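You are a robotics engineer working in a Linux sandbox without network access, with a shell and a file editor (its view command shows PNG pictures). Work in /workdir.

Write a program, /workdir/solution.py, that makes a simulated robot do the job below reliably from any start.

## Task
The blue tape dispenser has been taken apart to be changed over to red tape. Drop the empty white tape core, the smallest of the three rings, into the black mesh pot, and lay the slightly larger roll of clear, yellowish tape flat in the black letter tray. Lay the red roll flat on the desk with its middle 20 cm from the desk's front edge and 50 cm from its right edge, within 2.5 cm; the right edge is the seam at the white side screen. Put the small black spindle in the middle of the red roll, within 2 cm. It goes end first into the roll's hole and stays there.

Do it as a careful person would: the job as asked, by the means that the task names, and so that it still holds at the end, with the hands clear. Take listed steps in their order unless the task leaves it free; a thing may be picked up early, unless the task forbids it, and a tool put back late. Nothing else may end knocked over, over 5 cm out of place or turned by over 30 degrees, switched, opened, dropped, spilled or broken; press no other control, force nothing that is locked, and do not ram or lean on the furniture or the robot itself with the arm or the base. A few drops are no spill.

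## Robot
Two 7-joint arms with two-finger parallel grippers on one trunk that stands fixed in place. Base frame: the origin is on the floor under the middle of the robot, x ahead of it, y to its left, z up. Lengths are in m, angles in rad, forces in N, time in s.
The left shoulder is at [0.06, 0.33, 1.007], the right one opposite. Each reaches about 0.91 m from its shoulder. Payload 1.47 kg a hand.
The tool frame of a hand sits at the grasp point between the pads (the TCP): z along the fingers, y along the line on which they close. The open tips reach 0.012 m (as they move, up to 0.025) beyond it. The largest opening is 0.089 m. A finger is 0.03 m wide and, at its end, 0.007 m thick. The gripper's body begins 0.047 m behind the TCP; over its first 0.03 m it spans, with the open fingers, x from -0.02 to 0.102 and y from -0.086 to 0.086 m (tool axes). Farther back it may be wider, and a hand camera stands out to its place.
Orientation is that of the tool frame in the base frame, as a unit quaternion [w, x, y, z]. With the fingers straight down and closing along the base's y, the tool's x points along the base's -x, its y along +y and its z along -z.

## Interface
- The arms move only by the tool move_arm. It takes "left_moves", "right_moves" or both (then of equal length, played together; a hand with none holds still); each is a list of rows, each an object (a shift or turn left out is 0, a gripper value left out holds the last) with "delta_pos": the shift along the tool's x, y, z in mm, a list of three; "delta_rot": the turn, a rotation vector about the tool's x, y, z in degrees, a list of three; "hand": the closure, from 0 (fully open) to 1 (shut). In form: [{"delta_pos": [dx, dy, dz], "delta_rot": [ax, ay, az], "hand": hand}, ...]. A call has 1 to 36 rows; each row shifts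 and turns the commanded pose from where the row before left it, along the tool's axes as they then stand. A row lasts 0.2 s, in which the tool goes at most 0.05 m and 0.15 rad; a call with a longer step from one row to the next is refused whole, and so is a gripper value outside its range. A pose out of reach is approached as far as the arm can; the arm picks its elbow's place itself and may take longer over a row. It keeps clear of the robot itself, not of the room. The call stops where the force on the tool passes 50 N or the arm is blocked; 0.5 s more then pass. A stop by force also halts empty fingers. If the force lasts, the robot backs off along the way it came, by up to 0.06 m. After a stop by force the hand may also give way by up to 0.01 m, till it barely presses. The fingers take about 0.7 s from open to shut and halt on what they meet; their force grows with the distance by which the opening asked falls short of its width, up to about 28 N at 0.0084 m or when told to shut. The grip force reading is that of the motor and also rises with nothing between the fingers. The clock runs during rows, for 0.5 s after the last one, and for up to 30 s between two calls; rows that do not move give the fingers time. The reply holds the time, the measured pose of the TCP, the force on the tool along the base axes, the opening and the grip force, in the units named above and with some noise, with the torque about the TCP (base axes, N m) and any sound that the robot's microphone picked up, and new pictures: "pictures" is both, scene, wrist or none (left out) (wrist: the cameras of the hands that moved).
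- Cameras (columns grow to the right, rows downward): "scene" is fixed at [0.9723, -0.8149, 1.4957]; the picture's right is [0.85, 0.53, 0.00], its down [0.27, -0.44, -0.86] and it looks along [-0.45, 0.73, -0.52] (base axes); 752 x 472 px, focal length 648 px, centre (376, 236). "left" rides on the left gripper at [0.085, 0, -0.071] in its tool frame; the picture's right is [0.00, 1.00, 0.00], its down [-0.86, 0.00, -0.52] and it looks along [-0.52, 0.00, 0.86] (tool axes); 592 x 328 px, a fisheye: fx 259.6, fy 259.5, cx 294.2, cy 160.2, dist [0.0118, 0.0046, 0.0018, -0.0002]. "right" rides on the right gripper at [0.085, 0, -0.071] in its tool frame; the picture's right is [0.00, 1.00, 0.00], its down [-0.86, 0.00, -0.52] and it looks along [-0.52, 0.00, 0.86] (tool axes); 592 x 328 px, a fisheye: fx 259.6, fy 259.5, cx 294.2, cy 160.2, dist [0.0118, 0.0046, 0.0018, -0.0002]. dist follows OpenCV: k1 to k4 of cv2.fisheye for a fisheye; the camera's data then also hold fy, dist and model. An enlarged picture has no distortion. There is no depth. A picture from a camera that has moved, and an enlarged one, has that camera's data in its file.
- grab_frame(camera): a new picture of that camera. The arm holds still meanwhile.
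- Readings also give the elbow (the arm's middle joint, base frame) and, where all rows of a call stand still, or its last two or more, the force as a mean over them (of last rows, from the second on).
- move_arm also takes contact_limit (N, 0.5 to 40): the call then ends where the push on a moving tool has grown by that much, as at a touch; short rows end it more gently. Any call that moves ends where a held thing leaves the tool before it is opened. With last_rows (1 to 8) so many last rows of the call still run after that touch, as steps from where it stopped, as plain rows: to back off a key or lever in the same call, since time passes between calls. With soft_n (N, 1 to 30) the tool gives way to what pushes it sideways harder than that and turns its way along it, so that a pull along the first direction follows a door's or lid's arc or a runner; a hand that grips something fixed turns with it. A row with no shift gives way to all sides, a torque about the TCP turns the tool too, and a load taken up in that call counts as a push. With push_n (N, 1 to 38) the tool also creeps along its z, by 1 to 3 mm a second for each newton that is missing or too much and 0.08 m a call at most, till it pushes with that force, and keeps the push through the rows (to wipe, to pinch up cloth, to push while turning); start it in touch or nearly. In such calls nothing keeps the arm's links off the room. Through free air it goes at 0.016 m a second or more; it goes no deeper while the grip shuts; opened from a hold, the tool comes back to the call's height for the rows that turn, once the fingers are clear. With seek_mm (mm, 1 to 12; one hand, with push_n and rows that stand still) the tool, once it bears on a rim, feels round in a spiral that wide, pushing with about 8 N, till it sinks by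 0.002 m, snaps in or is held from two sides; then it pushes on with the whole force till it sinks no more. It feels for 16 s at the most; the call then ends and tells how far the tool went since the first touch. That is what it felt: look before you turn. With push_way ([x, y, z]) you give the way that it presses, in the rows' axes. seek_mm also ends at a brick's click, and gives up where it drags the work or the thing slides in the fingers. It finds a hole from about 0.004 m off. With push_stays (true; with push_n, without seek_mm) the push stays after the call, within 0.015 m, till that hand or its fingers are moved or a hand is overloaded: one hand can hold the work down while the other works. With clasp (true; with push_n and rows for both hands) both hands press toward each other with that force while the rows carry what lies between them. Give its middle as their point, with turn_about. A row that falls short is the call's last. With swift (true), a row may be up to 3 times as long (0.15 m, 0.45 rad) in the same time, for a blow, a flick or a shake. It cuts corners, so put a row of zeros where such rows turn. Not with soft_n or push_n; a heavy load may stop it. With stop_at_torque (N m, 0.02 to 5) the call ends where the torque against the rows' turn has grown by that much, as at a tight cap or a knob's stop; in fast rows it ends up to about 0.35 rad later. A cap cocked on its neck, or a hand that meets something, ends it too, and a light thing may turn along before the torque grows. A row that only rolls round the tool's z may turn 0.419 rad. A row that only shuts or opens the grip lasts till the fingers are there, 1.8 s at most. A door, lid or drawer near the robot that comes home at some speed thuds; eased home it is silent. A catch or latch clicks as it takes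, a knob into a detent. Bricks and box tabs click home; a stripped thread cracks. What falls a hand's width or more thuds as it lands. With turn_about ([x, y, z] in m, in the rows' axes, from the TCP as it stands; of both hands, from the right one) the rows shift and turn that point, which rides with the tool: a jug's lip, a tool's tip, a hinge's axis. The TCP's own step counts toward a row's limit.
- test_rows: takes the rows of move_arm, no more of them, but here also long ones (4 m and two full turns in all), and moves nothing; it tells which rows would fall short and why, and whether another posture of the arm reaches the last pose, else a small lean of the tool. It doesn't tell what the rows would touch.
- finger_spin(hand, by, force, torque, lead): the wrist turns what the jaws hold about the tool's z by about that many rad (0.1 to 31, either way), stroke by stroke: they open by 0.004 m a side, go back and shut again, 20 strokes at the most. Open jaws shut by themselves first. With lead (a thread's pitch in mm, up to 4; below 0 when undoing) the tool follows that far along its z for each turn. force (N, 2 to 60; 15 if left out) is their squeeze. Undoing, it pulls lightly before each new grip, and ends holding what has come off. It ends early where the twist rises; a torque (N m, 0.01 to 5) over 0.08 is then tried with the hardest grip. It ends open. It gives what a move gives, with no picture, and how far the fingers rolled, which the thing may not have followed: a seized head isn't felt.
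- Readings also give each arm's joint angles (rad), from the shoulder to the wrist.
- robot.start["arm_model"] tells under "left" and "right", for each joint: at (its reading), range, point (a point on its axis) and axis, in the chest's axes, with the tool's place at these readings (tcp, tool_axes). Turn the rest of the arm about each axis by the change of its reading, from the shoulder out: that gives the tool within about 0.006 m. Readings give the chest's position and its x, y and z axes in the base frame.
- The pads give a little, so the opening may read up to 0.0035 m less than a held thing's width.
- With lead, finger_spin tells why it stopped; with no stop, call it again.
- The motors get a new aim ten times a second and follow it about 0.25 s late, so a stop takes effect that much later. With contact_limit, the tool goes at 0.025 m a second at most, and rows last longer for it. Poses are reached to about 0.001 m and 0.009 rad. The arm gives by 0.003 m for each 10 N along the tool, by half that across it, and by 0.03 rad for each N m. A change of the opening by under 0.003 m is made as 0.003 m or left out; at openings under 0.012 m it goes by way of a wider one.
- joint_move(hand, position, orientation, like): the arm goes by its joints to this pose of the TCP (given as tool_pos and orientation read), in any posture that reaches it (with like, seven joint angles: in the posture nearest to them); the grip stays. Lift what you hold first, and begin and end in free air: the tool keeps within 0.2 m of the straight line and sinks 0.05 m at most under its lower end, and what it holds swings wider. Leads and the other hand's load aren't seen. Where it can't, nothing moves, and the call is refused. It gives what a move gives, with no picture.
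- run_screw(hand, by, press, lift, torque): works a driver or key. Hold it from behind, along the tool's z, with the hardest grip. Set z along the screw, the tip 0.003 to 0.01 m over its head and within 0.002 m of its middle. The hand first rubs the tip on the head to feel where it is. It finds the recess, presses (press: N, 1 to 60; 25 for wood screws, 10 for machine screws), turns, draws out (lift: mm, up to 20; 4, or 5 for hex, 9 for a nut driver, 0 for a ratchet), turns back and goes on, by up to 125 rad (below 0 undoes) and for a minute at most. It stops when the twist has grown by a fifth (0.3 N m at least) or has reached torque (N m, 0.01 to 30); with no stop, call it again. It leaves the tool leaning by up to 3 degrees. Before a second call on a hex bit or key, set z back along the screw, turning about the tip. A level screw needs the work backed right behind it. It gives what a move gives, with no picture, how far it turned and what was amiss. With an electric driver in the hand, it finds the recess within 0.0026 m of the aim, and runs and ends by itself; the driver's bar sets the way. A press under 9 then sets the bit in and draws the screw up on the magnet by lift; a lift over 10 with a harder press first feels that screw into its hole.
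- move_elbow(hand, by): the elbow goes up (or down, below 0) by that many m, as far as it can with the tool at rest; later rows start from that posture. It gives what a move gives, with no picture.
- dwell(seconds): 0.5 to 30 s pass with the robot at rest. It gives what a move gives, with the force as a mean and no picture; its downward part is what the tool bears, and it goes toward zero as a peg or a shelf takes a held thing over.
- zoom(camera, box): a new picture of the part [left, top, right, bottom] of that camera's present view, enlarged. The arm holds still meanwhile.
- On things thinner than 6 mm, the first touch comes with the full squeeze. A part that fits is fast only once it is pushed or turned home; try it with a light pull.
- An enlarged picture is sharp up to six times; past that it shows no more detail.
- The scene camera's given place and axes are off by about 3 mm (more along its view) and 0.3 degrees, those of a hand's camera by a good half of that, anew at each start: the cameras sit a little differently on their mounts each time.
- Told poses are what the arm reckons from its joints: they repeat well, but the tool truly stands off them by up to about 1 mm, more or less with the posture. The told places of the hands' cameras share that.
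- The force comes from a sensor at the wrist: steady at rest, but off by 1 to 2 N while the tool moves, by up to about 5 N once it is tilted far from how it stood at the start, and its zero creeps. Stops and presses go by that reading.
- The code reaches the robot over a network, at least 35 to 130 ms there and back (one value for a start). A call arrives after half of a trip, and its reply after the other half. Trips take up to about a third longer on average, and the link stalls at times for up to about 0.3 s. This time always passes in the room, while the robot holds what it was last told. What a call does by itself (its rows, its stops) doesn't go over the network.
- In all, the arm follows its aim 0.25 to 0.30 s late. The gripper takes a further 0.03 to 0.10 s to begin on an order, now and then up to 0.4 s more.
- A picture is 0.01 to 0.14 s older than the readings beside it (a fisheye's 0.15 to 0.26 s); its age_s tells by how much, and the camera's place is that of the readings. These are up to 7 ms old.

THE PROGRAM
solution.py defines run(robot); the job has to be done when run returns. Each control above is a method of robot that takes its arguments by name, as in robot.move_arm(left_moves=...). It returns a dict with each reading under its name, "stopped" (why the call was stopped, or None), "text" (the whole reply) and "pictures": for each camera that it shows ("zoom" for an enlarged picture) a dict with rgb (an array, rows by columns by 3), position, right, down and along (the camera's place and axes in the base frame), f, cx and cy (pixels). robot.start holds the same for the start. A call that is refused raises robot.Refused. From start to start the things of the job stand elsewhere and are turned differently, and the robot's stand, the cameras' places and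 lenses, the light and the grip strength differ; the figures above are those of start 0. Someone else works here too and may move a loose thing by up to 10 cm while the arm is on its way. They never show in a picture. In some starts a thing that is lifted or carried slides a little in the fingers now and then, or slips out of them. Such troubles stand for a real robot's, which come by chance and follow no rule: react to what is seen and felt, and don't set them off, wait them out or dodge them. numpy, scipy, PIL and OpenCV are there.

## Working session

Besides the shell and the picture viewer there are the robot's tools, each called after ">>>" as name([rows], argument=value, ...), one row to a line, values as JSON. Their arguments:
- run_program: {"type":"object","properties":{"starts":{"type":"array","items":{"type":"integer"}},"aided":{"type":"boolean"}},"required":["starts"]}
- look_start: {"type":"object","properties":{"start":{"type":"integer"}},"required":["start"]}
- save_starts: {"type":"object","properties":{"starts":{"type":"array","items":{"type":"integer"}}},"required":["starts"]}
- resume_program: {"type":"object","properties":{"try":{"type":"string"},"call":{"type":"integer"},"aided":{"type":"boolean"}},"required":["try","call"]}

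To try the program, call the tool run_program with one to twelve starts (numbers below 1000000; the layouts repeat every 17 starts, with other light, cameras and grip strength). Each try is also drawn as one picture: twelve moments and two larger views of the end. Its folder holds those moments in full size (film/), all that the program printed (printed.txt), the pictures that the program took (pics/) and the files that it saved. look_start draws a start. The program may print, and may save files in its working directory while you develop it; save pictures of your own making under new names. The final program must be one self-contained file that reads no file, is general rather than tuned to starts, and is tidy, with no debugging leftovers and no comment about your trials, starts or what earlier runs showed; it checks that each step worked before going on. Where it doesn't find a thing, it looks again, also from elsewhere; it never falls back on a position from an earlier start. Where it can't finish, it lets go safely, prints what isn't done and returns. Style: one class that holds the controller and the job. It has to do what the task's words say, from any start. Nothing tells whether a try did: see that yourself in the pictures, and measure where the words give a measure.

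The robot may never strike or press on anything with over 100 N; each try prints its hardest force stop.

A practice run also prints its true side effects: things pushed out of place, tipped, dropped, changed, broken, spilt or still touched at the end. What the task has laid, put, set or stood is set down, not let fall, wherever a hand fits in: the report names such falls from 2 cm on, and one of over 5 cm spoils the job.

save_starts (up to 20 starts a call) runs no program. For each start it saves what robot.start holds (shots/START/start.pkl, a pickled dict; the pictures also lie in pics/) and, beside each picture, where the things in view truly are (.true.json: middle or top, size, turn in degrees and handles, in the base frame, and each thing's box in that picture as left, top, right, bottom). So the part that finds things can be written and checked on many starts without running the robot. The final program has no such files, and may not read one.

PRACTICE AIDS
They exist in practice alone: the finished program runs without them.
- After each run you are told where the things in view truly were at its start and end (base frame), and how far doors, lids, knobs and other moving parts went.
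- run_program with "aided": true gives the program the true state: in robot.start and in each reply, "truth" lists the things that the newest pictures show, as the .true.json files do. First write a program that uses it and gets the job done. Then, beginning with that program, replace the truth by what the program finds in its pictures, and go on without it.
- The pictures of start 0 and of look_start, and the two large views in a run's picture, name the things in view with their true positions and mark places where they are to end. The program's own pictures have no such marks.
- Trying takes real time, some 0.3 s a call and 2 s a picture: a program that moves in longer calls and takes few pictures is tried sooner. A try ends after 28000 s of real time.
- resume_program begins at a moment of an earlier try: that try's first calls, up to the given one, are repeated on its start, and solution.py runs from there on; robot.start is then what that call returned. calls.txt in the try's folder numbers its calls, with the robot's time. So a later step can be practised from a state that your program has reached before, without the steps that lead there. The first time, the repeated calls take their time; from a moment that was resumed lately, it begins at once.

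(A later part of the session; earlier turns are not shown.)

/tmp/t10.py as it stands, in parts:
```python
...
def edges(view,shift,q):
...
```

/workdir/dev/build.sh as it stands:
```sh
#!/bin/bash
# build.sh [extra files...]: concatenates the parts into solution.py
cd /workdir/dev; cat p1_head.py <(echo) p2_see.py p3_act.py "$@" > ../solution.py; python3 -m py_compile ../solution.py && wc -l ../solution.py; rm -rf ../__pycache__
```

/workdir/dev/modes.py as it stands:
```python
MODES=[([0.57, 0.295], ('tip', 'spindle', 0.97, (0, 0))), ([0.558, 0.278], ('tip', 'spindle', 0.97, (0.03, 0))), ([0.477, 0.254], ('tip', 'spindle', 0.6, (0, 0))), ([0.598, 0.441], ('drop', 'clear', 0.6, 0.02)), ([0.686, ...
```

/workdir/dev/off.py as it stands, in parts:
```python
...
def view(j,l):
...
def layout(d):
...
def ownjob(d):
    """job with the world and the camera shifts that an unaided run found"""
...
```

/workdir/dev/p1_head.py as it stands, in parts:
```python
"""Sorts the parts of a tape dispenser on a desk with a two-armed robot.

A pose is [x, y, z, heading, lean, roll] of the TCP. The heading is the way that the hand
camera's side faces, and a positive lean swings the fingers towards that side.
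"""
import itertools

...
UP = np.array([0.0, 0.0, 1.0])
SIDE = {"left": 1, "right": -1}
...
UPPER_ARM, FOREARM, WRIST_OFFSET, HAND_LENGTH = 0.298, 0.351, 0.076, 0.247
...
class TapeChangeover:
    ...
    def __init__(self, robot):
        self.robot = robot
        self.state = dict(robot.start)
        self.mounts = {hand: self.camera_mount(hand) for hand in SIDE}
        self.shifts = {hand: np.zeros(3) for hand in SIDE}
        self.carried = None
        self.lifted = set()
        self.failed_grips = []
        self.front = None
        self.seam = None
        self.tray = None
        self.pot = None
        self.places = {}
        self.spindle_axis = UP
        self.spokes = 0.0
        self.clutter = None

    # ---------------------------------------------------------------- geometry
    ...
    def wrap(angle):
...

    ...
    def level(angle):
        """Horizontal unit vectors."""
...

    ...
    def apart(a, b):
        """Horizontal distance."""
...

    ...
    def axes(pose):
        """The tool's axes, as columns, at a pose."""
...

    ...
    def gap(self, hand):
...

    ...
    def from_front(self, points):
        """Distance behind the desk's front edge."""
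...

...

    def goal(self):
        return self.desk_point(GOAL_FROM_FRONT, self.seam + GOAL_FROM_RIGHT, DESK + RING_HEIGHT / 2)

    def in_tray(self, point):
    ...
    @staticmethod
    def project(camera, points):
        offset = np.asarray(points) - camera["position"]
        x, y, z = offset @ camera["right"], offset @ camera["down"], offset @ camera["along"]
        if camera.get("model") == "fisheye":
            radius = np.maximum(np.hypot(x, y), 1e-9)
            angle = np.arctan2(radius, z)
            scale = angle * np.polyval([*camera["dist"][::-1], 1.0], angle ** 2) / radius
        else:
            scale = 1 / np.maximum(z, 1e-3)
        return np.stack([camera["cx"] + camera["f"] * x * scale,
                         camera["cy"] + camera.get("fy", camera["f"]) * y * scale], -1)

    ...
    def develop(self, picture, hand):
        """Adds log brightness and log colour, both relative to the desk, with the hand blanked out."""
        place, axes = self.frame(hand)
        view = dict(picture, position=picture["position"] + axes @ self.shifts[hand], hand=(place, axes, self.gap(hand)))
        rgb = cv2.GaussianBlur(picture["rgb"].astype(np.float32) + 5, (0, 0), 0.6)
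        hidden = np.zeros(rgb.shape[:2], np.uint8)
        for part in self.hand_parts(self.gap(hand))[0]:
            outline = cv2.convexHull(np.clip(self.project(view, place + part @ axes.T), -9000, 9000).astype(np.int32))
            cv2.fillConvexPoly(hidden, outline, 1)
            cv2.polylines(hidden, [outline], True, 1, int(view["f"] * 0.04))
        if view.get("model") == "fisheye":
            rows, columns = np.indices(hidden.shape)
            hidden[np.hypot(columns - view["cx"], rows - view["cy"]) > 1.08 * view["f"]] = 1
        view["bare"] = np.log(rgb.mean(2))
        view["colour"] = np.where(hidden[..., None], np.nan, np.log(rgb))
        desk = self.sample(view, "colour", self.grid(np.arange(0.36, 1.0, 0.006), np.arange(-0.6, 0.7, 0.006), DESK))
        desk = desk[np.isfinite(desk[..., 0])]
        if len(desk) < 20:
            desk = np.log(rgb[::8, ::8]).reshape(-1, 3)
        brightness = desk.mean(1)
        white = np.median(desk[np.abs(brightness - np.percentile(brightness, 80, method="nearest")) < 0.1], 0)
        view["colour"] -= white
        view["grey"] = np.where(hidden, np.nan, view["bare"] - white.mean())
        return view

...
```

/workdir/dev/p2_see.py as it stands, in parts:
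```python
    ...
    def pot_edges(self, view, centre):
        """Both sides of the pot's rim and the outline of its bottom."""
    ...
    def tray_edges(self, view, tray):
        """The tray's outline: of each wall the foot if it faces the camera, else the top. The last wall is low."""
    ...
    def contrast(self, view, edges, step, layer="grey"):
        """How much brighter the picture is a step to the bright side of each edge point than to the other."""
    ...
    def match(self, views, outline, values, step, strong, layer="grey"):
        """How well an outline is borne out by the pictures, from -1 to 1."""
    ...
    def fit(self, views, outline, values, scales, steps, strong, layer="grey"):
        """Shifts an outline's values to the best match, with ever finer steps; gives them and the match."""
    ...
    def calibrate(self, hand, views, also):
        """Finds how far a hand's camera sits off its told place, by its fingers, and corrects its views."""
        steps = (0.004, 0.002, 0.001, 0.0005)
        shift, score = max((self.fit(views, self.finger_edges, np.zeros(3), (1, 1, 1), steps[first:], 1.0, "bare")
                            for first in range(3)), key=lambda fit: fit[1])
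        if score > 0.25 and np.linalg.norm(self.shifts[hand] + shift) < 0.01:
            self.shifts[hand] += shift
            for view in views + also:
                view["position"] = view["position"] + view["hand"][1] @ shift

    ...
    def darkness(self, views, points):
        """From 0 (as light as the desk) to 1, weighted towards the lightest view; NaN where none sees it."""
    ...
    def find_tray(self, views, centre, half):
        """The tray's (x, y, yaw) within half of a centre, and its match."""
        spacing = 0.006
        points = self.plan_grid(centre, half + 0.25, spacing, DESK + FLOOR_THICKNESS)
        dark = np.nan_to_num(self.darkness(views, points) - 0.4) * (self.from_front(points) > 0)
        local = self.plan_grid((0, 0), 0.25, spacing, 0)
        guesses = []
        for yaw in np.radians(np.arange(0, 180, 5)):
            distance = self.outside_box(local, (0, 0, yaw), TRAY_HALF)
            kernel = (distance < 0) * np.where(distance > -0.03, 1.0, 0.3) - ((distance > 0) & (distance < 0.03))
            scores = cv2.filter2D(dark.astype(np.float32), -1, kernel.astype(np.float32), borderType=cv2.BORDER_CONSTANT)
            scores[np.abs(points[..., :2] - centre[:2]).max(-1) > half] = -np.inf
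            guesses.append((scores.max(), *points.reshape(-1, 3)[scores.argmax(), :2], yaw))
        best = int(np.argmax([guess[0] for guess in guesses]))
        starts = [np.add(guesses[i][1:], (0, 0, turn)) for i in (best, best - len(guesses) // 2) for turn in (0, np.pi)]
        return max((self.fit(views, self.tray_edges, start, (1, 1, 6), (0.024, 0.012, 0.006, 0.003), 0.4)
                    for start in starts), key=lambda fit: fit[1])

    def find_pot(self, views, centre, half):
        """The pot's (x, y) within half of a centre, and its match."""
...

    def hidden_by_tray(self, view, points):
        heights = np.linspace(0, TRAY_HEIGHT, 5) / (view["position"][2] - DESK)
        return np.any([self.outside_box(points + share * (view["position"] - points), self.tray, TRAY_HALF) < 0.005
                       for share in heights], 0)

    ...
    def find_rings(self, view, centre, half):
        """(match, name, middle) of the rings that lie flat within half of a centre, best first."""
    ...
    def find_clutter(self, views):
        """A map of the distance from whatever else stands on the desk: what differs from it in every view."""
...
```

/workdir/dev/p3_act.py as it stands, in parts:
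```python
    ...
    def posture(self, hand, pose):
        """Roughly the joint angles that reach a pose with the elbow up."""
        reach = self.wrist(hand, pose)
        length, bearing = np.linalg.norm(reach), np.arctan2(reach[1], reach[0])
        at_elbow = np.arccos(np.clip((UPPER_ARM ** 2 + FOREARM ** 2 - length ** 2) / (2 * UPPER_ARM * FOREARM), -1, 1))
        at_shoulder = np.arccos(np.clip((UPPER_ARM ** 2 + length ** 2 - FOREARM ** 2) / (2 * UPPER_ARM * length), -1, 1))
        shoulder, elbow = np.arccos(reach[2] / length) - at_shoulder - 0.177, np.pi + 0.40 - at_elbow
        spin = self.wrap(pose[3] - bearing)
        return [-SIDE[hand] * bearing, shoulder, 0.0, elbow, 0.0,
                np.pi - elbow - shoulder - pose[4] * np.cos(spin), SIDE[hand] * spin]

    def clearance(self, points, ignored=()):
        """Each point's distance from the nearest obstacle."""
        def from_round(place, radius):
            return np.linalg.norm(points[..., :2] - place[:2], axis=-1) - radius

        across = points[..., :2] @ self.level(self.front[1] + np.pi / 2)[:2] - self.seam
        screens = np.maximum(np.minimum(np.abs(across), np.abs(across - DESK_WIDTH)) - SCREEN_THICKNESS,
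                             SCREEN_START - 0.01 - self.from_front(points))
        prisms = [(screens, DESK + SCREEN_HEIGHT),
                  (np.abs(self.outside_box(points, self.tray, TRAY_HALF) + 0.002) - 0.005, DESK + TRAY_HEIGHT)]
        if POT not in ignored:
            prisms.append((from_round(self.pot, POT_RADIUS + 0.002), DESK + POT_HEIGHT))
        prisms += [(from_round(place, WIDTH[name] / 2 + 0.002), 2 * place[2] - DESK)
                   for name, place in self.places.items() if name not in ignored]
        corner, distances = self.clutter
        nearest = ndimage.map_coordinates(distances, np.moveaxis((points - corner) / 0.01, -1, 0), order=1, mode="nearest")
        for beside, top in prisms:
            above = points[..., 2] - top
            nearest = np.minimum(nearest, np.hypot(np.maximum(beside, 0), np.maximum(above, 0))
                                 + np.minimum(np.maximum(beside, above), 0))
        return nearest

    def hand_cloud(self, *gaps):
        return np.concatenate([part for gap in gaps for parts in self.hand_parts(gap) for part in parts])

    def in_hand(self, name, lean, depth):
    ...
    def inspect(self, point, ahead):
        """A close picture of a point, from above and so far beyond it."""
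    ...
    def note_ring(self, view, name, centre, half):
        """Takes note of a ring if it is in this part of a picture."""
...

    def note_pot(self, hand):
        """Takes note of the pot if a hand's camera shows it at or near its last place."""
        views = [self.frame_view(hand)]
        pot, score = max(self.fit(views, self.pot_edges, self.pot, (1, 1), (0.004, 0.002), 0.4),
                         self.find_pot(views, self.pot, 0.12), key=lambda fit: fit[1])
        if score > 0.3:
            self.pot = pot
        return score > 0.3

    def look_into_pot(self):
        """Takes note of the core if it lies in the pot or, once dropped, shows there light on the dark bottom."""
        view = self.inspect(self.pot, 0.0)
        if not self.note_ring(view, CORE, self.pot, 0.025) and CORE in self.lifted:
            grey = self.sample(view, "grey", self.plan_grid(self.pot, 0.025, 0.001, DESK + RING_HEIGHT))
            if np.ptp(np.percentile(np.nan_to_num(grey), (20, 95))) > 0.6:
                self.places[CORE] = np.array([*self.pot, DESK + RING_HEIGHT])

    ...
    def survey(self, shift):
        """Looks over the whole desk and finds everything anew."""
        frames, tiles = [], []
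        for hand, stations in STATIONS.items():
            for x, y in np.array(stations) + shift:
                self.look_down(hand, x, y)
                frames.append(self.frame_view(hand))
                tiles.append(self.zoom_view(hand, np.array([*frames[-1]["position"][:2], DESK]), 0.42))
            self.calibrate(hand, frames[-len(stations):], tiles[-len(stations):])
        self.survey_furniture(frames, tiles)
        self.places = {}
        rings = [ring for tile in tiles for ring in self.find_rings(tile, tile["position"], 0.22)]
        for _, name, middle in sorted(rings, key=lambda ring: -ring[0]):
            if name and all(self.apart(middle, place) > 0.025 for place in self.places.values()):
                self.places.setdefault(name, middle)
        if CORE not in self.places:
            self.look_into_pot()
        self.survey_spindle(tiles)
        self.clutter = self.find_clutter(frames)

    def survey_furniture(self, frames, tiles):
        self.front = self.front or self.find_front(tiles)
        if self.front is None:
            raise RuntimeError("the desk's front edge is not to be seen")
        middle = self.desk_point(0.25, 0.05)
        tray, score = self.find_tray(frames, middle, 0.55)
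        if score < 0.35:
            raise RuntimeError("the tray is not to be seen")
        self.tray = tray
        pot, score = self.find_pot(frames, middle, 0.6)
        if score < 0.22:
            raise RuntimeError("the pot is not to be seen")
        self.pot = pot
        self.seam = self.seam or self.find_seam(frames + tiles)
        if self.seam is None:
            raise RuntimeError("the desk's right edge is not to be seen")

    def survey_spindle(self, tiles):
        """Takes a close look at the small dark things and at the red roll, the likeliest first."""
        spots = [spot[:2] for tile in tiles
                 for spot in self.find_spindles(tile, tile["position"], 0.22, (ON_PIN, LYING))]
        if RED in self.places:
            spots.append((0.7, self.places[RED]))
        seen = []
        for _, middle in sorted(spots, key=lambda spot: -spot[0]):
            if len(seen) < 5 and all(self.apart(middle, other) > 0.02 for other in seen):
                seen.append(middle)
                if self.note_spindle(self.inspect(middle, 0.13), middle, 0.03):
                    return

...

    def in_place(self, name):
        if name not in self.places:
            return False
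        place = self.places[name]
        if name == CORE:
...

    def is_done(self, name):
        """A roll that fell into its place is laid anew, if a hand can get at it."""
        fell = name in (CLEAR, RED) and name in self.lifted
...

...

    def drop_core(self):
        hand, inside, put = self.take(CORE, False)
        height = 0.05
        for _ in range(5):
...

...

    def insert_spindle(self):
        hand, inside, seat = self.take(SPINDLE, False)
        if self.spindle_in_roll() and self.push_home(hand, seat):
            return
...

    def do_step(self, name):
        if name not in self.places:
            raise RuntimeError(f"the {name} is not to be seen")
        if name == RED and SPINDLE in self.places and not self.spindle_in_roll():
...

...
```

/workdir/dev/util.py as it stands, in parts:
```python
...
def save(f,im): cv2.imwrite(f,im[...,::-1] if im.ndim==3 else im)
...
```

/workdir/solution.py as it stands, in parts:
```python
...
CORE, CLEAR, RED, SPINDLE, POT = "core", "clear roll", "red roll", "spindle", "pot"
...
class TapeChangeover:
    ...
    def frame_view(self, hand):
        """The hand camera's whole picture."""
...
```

```bash
cd /workdir; cat > /tmp/s10.py <<'E'
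import sys; sys.path.insert(0,'/workdir/dev')
from off import *
from multiprocessing import Pool
cv2.setNumThreads(1)
ALL=[d for d in sorted(glob.glob('/workdir/runs/01[3-5]_*')) if d[-4:] not in('3012','3014','3010')]
def one(d):
    j,L=ownjob(d); T=layout(d); out=[]; t=T['pot'][:2]
    for i,l in enumerate(L):
        if l['tag']!='frame_view/note_pot': continue
        v=view(j,l); dist=j.apart(v['position'],t)
        e=j.pot_edges(v,t); seen=np.isfinite(j.contrast(v,e,.002)).mean()
        a=j.fit([v],j.pot_edges,t,(1,1),(.004,.002),.4); b=j.find_pot([v],t,.12)
        m0=j.match([v],j.pot_edges,t,.003,.4)
        wrong=[]
        for ang in(0,2,4):
            w=t+.06*j.level(ang)[:2]; c=max(j.fit([v],j.pot_edges,w,(1,1),(.004,.002),.4),j.find_pot([v],w,.12),key=lambda f:f[1]); wrong+=[c[1],j.apart(c[0],t)]
        out.append((int(d[-4:]),i,dist,v['position'][2]-.75,seen,m0,a[1],j.apart(a[0],t),b[1],j.apart(b[0],t) if b[0] is not None else 9,*wrong))
    return out
if __name__=='__main__':
    with Pool(2) as p: X=np.array([x for r in p.imap(one,ALL) for x in r])
    np.save('/tmp/pot.npy',X)
    for lo,hi in((0,.1),(.1,.15),(.15,.2),(.2,.25),(.25,.3),(.3,.4),(.4,1)):
        Y=X[(X[:,2]>=lo)&(X[:,2]<hi)]
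        best=np.where(Y[:,6]>=Y[:,8],Y[:,7],Y[:,9]); sc=np.maximum(Y[:,6],Y[:,8])
        ws=Y[:,10::2].ravel(); we=Y[:,11::2].ravel()
        print(lo,hi,len(Y),'score pct',np.percentile(sc,[0,20,50]),'n>.3',(sc>.3).sum(),'err mm',np.sort(best[sc>.3])[::-1][:5]*1000,'| wrong start: found',(ws>.3).sum(),'of',len(ws),'err',np.sort(we[ws>.3])[::-1][:5]*1000, 'score of those',ws[ws>.3][np.argsort(-we[ws>.3])][:5])
E
time timeout 570 python3 /tmp/s10.py
```

```text
0 0.1 62 score pct [0.33 0.47 0.53] n>.3 62 err mm [4.93 4.32 4.25 4.15 3.9 ] | wrong start: found 162 of 186 err [7.1  7.1  7.06 6.76 6.43] score of those [0.36 0.36 0.32 0.31 0.33]
0.1 0.15 3 score pct [0.   0.12 0.29] n>.3 1 err mm [2.76] | wrong start: found 3 of 9 err [2.9  2.7  2.65] score of those [0.33 0.33 0.33]
0.15 0.2 15 score pct [0.32 0.51 0.61] n>.3 15 err mm [7.14 7.13 6.83 6.57 6.53] | wrong start: found 40 of 45 err [7.34 7.26 7.2  7.18 7.14] score of those [0.59 0.59 0.57 0.59 0.57]
0.2 0.25 16 score pct [0.18 0.26 0.67] n>.3 11 err mm [8.52 8.39 7.39 6.14 6.03] | wrong start: found 35 of 48 err [8.66 8.46 8.42 8.42 8.32] score of those [0.6  0.6  0.54 0.54 0.6 ]
0.25 0.3 18 score pct [0.29 0.4  0.46] n>.3 16 err mm [11.3  10.94 10.19  9.47  8.16] | wrong start: found 38 of 54 err [11.45 11.44 11.3  10.99 10.93] score of those [0.42 0.42 0.43 0.42 0.42]
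0.3 0.4 26 score pct [0.   0.08 0.32] n>.3 13 err mm [13.3  12.65 11.44 10.95 10.79] | wrong start: found 36 of 78 err [13.3  13.16 13.15 12.7  12.65] score of those [0.48 0.47 0.48 0.47 0.47]
0.4 1 59 score pct [0.   0.   0.23] n>.3 24 err mm [25.74 25.43 17.28 15.05 14.92] | wrong start: found 56 of 177 err [25.74 25.56 25.43 25.43 25.25] score of those [0.36 0.37 0.37 0.37 0.36]
real	0m38.463s
user	1m13.963s
sys	0m0.289s
```

```bash
cd /workdir; cat > /tmp/s11.py <<'E'
import sys; sys.path.insert(0,'/workdir/dev')
from off import *
from multiprocessing import Pool
cv2.setNumThreads(1)
ALL=[d for d in sorted(glob.glob('/workdir/runs/01[35]_*'))]
def one(d):
    j,L=ownjob(d); T=layout(d); out=[]; t=j.tray.copy(); rng=np.random.default_rng(int(d[-4:]))
    for i,l in enumerate(L):
        if l['tag']!='frame_view/note_pot' or l['gap']<.08: continue
        v=view(j,l); dist=j.apart(v['position'],t)
        if dist>.55: continue
        seen=np.isfinite(j.contrast(v,j.tray_edges(v,t),.004)).mean()
        m0=j.match([v],j.tray_edges,t,.006,.4); t0=time.time()
        a=j.find_tray([v],t,.12); dt=time.time()-t0
        w=t+np.array([*(.08*j.level(rng.uniform(0,6.3))[:2]),rng.uniform(-.2,.2)]); m1=j.match([v],j.tray_edges,w,.006,.4); b=j.find_tray([v],w,.12)
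        out.append((int(d[-4:]),i,dist,seen,m0,a[1],j.apart(a[0],t),abs(j.wrap(4*(a[0][2]-t[2])))/4,m1,b[1],j.apart(b[0],t),dt))
    return out
if __name__=='__main__':
    with Pool(2) as p: X=np.array([x for r in p.imap(one,ALL) for x in r])
    np.save('/tmp/tray.npy',X); np.set_printoptions(precision=3)
    print(len(X),X[:,-1].mean())
    for x in X[np.argsort(X[:,2])][::2]: print(x[2:-1])
E
time timeout 570 python3 /tmp/s11.py
```

```text
99 0.47503126751292835
[0.147 0.49  0.609 0.622 0.003 0.001 0.028 0.622 0.003]
[ 0.195  0.177  0.239  0.308  0.028  0.051 -0.002  0.308  0.028]
[ 0.197  0.24   0.273  0.268  0.005  0.001 -0.043  0.257  0.012]
[0.197 0.177 0.239 0.287 0.026 0.058 0.009 0.276 0.028]
[0.207 0.198 0.213 0.101 0.109 0.707 0.078 0.109 0.105]
[ 0.226  0.104  0.093  0.106  0.106  0.707 -0.002  0.104  0.114]
[ 0.226  0.188  0.226  0.16   0.037  0.361 -0.028  0.228  0.005]
[0.228 0.188 0.216 0.141 0.019 0.206 0.002 0.102 0.034]
[ 0.236  0.281  0.39   0.37   0.061  0.005 -0.     0.372  0.003]
[ 0.239  0.26   0.363  0.348  0.004  0.015 -0.06   0.191  0.032]
[0.239 0.271 0.376 0.359 0.003 0.021 0.031 0.359 0.005]
[0.241 0.49  0.676 0.664 0.003 0.007 0.105 0.647 0.054]
[0.243 0.812 0.901 0.924 0.    0.008 0.034 0.924 0.   ]
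[0.25  0.156 0.212 0.368 0.058 0.005 0.    0.369 0.057]
[0.264 0.365 0.218 0.405 0.063 0.004 0.025 0.405 0.063]
[ 0.266  0.354  0.223  0.392  0.063  0.007 -0.155  0.372  0.011]
[0.268 0.448 0.589 0.56  0.004 0.009 0.192 0.557 0.004]
[0.275 0.625 0.836 0.831 0.001 0.001 0.038 0.832 0.   ]
[0.278 0.625 0.85  0.814 0.002 0.008 0.041 0.814 0.002]
[0.285 0.219 0.277 0.277 0.01  0.097 0.03  0.277 0.01 ]
[0.3   0.052 0.054 0.061 0.081 0.153 0.    0.04  0.029]
[ 0.32   0.615  0.778  0.847  0.003  0.002 -0.025  0.847  0.003]
[ 0.324  0.365  0.492  0.447  0.004  0.027 -0.006  0.449  0.008]
[ 0.328  0.25   0.211  0.394  0.092  0.041 -0.176  0.394  0.092]
[ 0.334  0.125  0.159  0.057  0.019  0.734 -0.013  0.161  0.138]
[0.335 0.115 0.142 0.222 0.054 0.045 0.    0.202 0.064]
[0.347 0.229 0.224 0.257 0.002 0.015 0.074 0.257 0.002]
[ 0.348  0.229  0.244  0.197  0.114  0.336 -0.036  0.225  0.008]
[0.35  0.    0.    0.003 0.142 0.75  0.    0.012 0.22 ]
[0.358 0.396 0.352 0.309 0.013 0.047 0.026 0.311 0.012]
[0.359 0.396 0.354 0.33  0.005 0.008 0.027 0.315 0.005]
[0.36  0.104 0.144 0.2   0.03  0.194 0.    0.197 0.032]
[ 0.364  0.25   0.302  0.331  0.061  0.015 -0.017  0.331  0.062]
[ 0.373  0.24   0.29   0.261  0.104  0.067 -0.006  0.283  0.004]
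[0.376 0.031 0.042 0.134 0.13  0.588 0.024 0.128 0.143]
[0.381 0.042 0.059 0.081 0.038 0.384 0.    0.113 0.159]
[0.386 0.052 0.07  0.088 0.124 0.174 0.002 0.09  0.086]
[0.39  0.    0.    0.006 0.147 0.582 0.    0.    0.161]
[0.393 0.    0.    0.011 0.136 0.607 0.    0.005 0.107]
[0.402 0.    0.    0.03  0.129 0.061 0.007 0.05  0.159]
[0.405 0.438 0.295 0.504 0.01  0.002 0.214 0.506 0.01 ]
[0.406 0.    0.    0.007 0.122 0.394 0.001 0.046 0.186]
[0.415 0.    0.    0.013 0.219 0.538 0.    0.    0.098]
[ 0.421  0.5    0.641  0.764  0.001  0.007 -0.047  0.765  0.001]
[ 0.447  0.469  0.617  0.626  0.001  0.011 -0.017  0.626  0.   ]
[ 0.478  0.552  0.67   0.685  0.003  0.005 -0.005  0.678  0.004]
[0.502 0.26  0.352 0.272 0.05  0.054 0.035 0.354 0.067]
[ 0.503  0.24   0.337  0.352  0.009  0.054 -0.005  0.352  0.009]
[0.526 0.385 0.528 0.497 0.004 0.044 0.209 0.51  0.004]
[ 0.546  0.438  0.574  0.583  0.006  0.029 -0.054  0.595  0.001]
real	0m50.385s
user	1m36.909s
sys	0m0.150s
```

```bash
cd /workdir; python3 - <<'E'
p='dev/p3_act.py'; s=open(p).read()
old=s[s.index('    def note_pot('):s.index('    def look_into_pot(')]
new='''    def note_pot(self, hand):
        """Tells whether a hand's camera shows the pot; notes a shift too large to be the picture's error."""
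        view = self.frame_view(hand)
        pot, score = max(self.fit([view], self.pot_edges, self.pot, (1, 1), (0.004, 0.002), 0.4),
                         self.find_pot([view], self.pot, 0.12), key=lambda fit: fit[1])
        if score > 0.3 and self.apart(pot, self.pot) > 0.08 * self.apart(pot, view["position"]):
            self.pot = pot
        return score > 0.3

'''
s=s.replace(old,new)
old=s[s.index('        self.survey_furniture(frames, tiles)'):s.index('    def survey_furniture(')]
new='''        self.survey_furniture(frames, tiles)
        self.survey_rings(tiles)
        self.survey_spindle(tiles)
        self.clutter = self.find_clutter(frames)

'''
s=s.replace(old,new)
s=s.replace('''    def survey_spindle(self, tiles):''','''    def survey_rings(self, tiles):
        """Finds the rings, and takes a close look where a missing one was last seen or should be."""
        before, self.places = self.places, {}
        rings = [ring for tile in tiles for ring in self.find_rings(tile, tile["position"], 0.22)]
        for _, name, middle in sorted(rings, key=lambda ring: -ring[0]):
            if name and all(self.apart(middle, place) > 0.025 for place in self.places.values()):
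                self.places.setdefault(name, middle)
        if CORE not in self.places:
            self.look_into_pot()
        for name in (CORE, CLEAR, RED):
            if name in before and name not in self.places:
                self.note_ring(self.inspect(before[name], 0.0), name, before[name], 0.05)

    def survey_spindle(self, tiles):''')
open(p,'w').write(s)
p='dev/p2_see.py'; s=open(p).read()
s=s.replace("np.linalg.norm(self.shifts[hand] + shift) < 0.01:","np.linalg.norm(self.shifts[hand] + shift) < 0.016:")
open(p,'w').write(s)
E
dev/build.sh; awk 'length>120{print FILENAME": "FNR": "length}' dev/p[123]*.py; python3 -m pyflakes solution.py 2>&1 | head; python3 - <<'E'
import re,ast
s=open('/workdir/solution.py').read()
for n in sorted(set(re.findall(r'\b[A-Z][A-Z_]{2,}\b',s))):
    if len(re.findall(r'\b'+n+r'\b',s))<2: print('const once',n)
for n in re.findall(r'def (\w+)',s):
    if len(re.findall(r'\b'+n+r'\b',s))<2: print('def unused',n)
t=ast.parse(s)
print([f.name for c in t.body if isinstance(c,ast.ClassDef) for f in c.body if isinstance(f,ast.FunctionDef) and not ast.get_docstring(f)])
E
```

```text
1214 ../solution.py
dev/p1_head.py: 229: 121
dev/p2_see.py: 164: 121
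dev/p3_act.py: 26: 121
dev/p3_act.py: 47: 123
python3.13: No module named pyflakes
const once INTER_LINEAR
const once MORPH_CLOSE
def unused __init__
['__init__', 'wrap', 'unit', 'grid', 'raised', 'bearing', 'gap', 'goal', 'in_tray', 'in_pot', 'call', 'project', 'plan_grid', 'hidden_by_tray', 'stretch', 'hand_cloud', 'spindle_tilt', 'spindle_in_roll', 'jaws', 'park', 'check_grip', 'survey_furniture', 'in_place', 'drop_core', 'insert_spindle', 'do_step']
```

```bash
cd /workdir; python3 - <<'E'
def edit(p,pairs):
    s=open(p).read()
    for a,b in pairs:
        assert s.count(a)==1,(p,a,s.count(a))
        s=s.replace(a,b)
    open(p,'w').write(s)
edit('dev/p1_head.py',[
('''"""Sorts the parts of a tape dispenser on a desk with a two-armed robot.

''','''"""Sorts the parts of a tape dispenser on a desk with a two-armed robot.

The hand cameras survey the desk from above. The open steps are then done in their order, each
checked by eye and by touch. Any trouble leads to a new survey, and so does the last step.

'''),
('''        view = dict(picture, position=picture["position"] + axes @ self.shifts[hand], hand=(place, axes, self.gap(hand)))
''','''        view = dict(picture, hand=(place, axes, self.gap(hand)))
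        view["position"] = picture["position"] + axes @ self.shifts[hand]
'''),
('''        self.shifts = {hand: np.zeros(3) for hand in SIDE}
        self.carried = None
        self.lifted = set()
        self.failed_grips = []
        self.front = None
        self.seam = None
        self.tray = None
        self.pot = None
        self.places = {}
        self.spindle_axis = UP
        self.spokes = 0.0
        self.clutter = None
''','''        self.shifts = {hand: np.zeros(3) for hand in SIDE}  # of the cameras on their mounts
        self.carried = None  # hand, name, place in the hand, pose where it was taken
        self.lifted = set()  # taken and not set down since
        self.failed_grips = []
        self.front = None  # offset and angle of the desk's front edge
        self.seam = None  # the desk's right edge, along the front edge
        self.tray = None  # x, y, yaw
        self.pot = None  # x, y
        self.places = {}  # middles of the rings and the spindle
        self.spindle_axis = UP
        self.spokes = 0.0
        self.clutter = None
'''),
('''    def goal(self):
''','''    def goal(self):
        """Where the red roll's middle is to be."""
'''),
('''    def project(camera, points):
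''','''    def project(camera, points):
        """The pixels at which points appear."""
'''),
])
edit('dev/p2_see.py',[
('''            scores = cv2.filter2D(dark.astype(np.float32), -1, kernel.astype(np.float32), borderType=cv2.BORDER_CONSTANT)
''','''            scores = cv2.filter2D(dark, -1, kernel.astype(np.float32), borderType=cv2.BORDER_CONSTANT)
'''),
('''        dark = np.nan_to_num(self.darkness(views, points) - 0.4) * (self.from_front(points) > 0)
''','''        dark = np.nan_to_num(self.darkness(views, points) - 0.4).astype(np.float32) * (self.from_front(points) > 0)
'''),
('''    def hidden_by_tray(self, view, points):
''','''    def hidden_by_tray(self, view, points):
        """Which points on the desk the tray hides from a camera."""
'''),
])
edit('dev/p3_act.py',[
('''        at_elbow = np.arccos(np.clip((UPPER_ARM ** 2 + FOREARM ** 2 - length ** 2) / (2 * UPPER_ARM * FOREARM), -1, 1))
        at_shoulder = np.arccos(np.clip((UPPER_ARM ** 2 + length ** 2 - FOREARM ** 2) / (2 * UPPER_ARM * length), -1, 1))
''','''        at_elbow, at_shoulder = (np.arccos(np.clip((UPPER_ARM ** 2 + b ** 2 - c ** 2) / (2 * UPPER_ARM * b), -1, 1))
                                 for b, c in ((FOREARM, length), (length, FOREARM)))
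'''),
('''        nearest = ndimage.map_coordinates(distances, np.moveaxis((points - corner) / 0.01, -1, 0), order=1, mode="nearest")
''','''        cells = np.moveaxis((points - corner) / 0.01, -1, 0)
        nearest = ndimage.map_coordinates(distances, cells, order=1, mode="nearest")
'''),
('''    def hand_cloud(self, *gaps):
''','''    def hand_cloud(self, *gaps):
        """Points on the whole hand at these openings, in tool axes."""
'''),
('''    def survey_furniture(self, frames, tiles):
''','''    def survey_furniture(self, frames, tiles):
        """Finds the tray and the pot and, the first time, the desk's edges."""
'''),
('''    def in_place(self, name):
''','''    def in_place(self, name):
        """Whether a thing was last seen where the job wants it."""
'''),
('''        """A roll that fell into its place is laid anew, if a hand can get at it."""''',
'''        """Whether a step is done. A roll that fell into its place is laid anew, if a hand can get at it."""'''),
('''    def drop_core(self):
''','''    def drop_core(self):
        """Takes the core over the pot, lets go once two looks agree on the pot's place, and looks inside."""
'''),
('''    def insert_spindle(self):
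''','''    def insert_spindle(self):
        """Lines the spindle up by eye, lowers it, and pushes only where it has gone in past the roll's rim."""
'''),
('''    def do_step(self, name):
''','''    def do_step(self, name):
        """Does one step. What is in the way, lies badly or is out of one hand's reach is first moved aside."""
'''),
])
E
dev/build.sh; awk 'length>120{print FILENAME": "FNR": "length}' solution.py; grep -n "#" solution.py | grep -v "\-\-\-\-" ; cp solution.py dev/keep/v3.py
```

```text
1228 ../solution.py
19:# The robot.
27:# The furniture and the things.
39:# How the spindle can rest, as its tilt and the height of its middle.
43:# The red roll's place, from the desk's front edge and from its right edge.
50:# Where the hand cameras look down from, and how that pattern shifts from one survey to the next.
64:        self.shifts = {hand: np.zeros(3) for hand in SIDE}  # of the cameras on their mounts
65:        self.carried = None  # hand, name, place in the hand, pose where it was taken
66:        self.lifted = set()  # taken and not set down since
68:        self.front = None  # offset and angle of the desk's front edge
69:        self.seam = None  # the desk's right edge, along the front edge
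70:        self.tray = None  # x, y, yaw
71:        self.pot = None  # x, y
72:        self.places = {}  # middles of the rings and the spindle
925:            middle[2] = max(middle[2], DESK + SPINDLE_HALF)  # a lower grip would meet the rollgrep: warning: stray \ before -
grep: warning: stray \ before -
grep: warning: stray \ before -
```

```bash
cd /workdir; cat dev/mkmodes.py; python3 dev/mkmodes.py "{3010:('tip','spindle',0.6,(0,0)),3011:('drop','clear',0.6,0.0),3012:('drop','clear',1.0,0.0),3013:('drop','clear',0.35,0.0),3014:('drop','core',0.7,0.0),3015:('drop','core',0.93,0.0),3016:('drop','clear',0.2,0.0),3017:('drop','red',0.5,0.0,0.5)}"; dev/build.sh debug.py fault.py modes.py
```

```text
import sys,json
# usage: modes.py "{start: mode}"
D=eval(sys.argv[1]); out=[]
for st,m in D.items():
    p=[t['centre'][:2] for t in json.load(open(f'/workdir/shots/{st%17}/pics/000_scene.true.json'))['things'] if t['name']=='pen pot'][0]
    out.append((p,m))
open('/workdir/dev/modes.py','w').write('MODES=%r\n'%out); print(list(D))
[3010, 3011, 3012, 3013, 3014, 3015, 3016, 3017]
1336 ../solution.py
```

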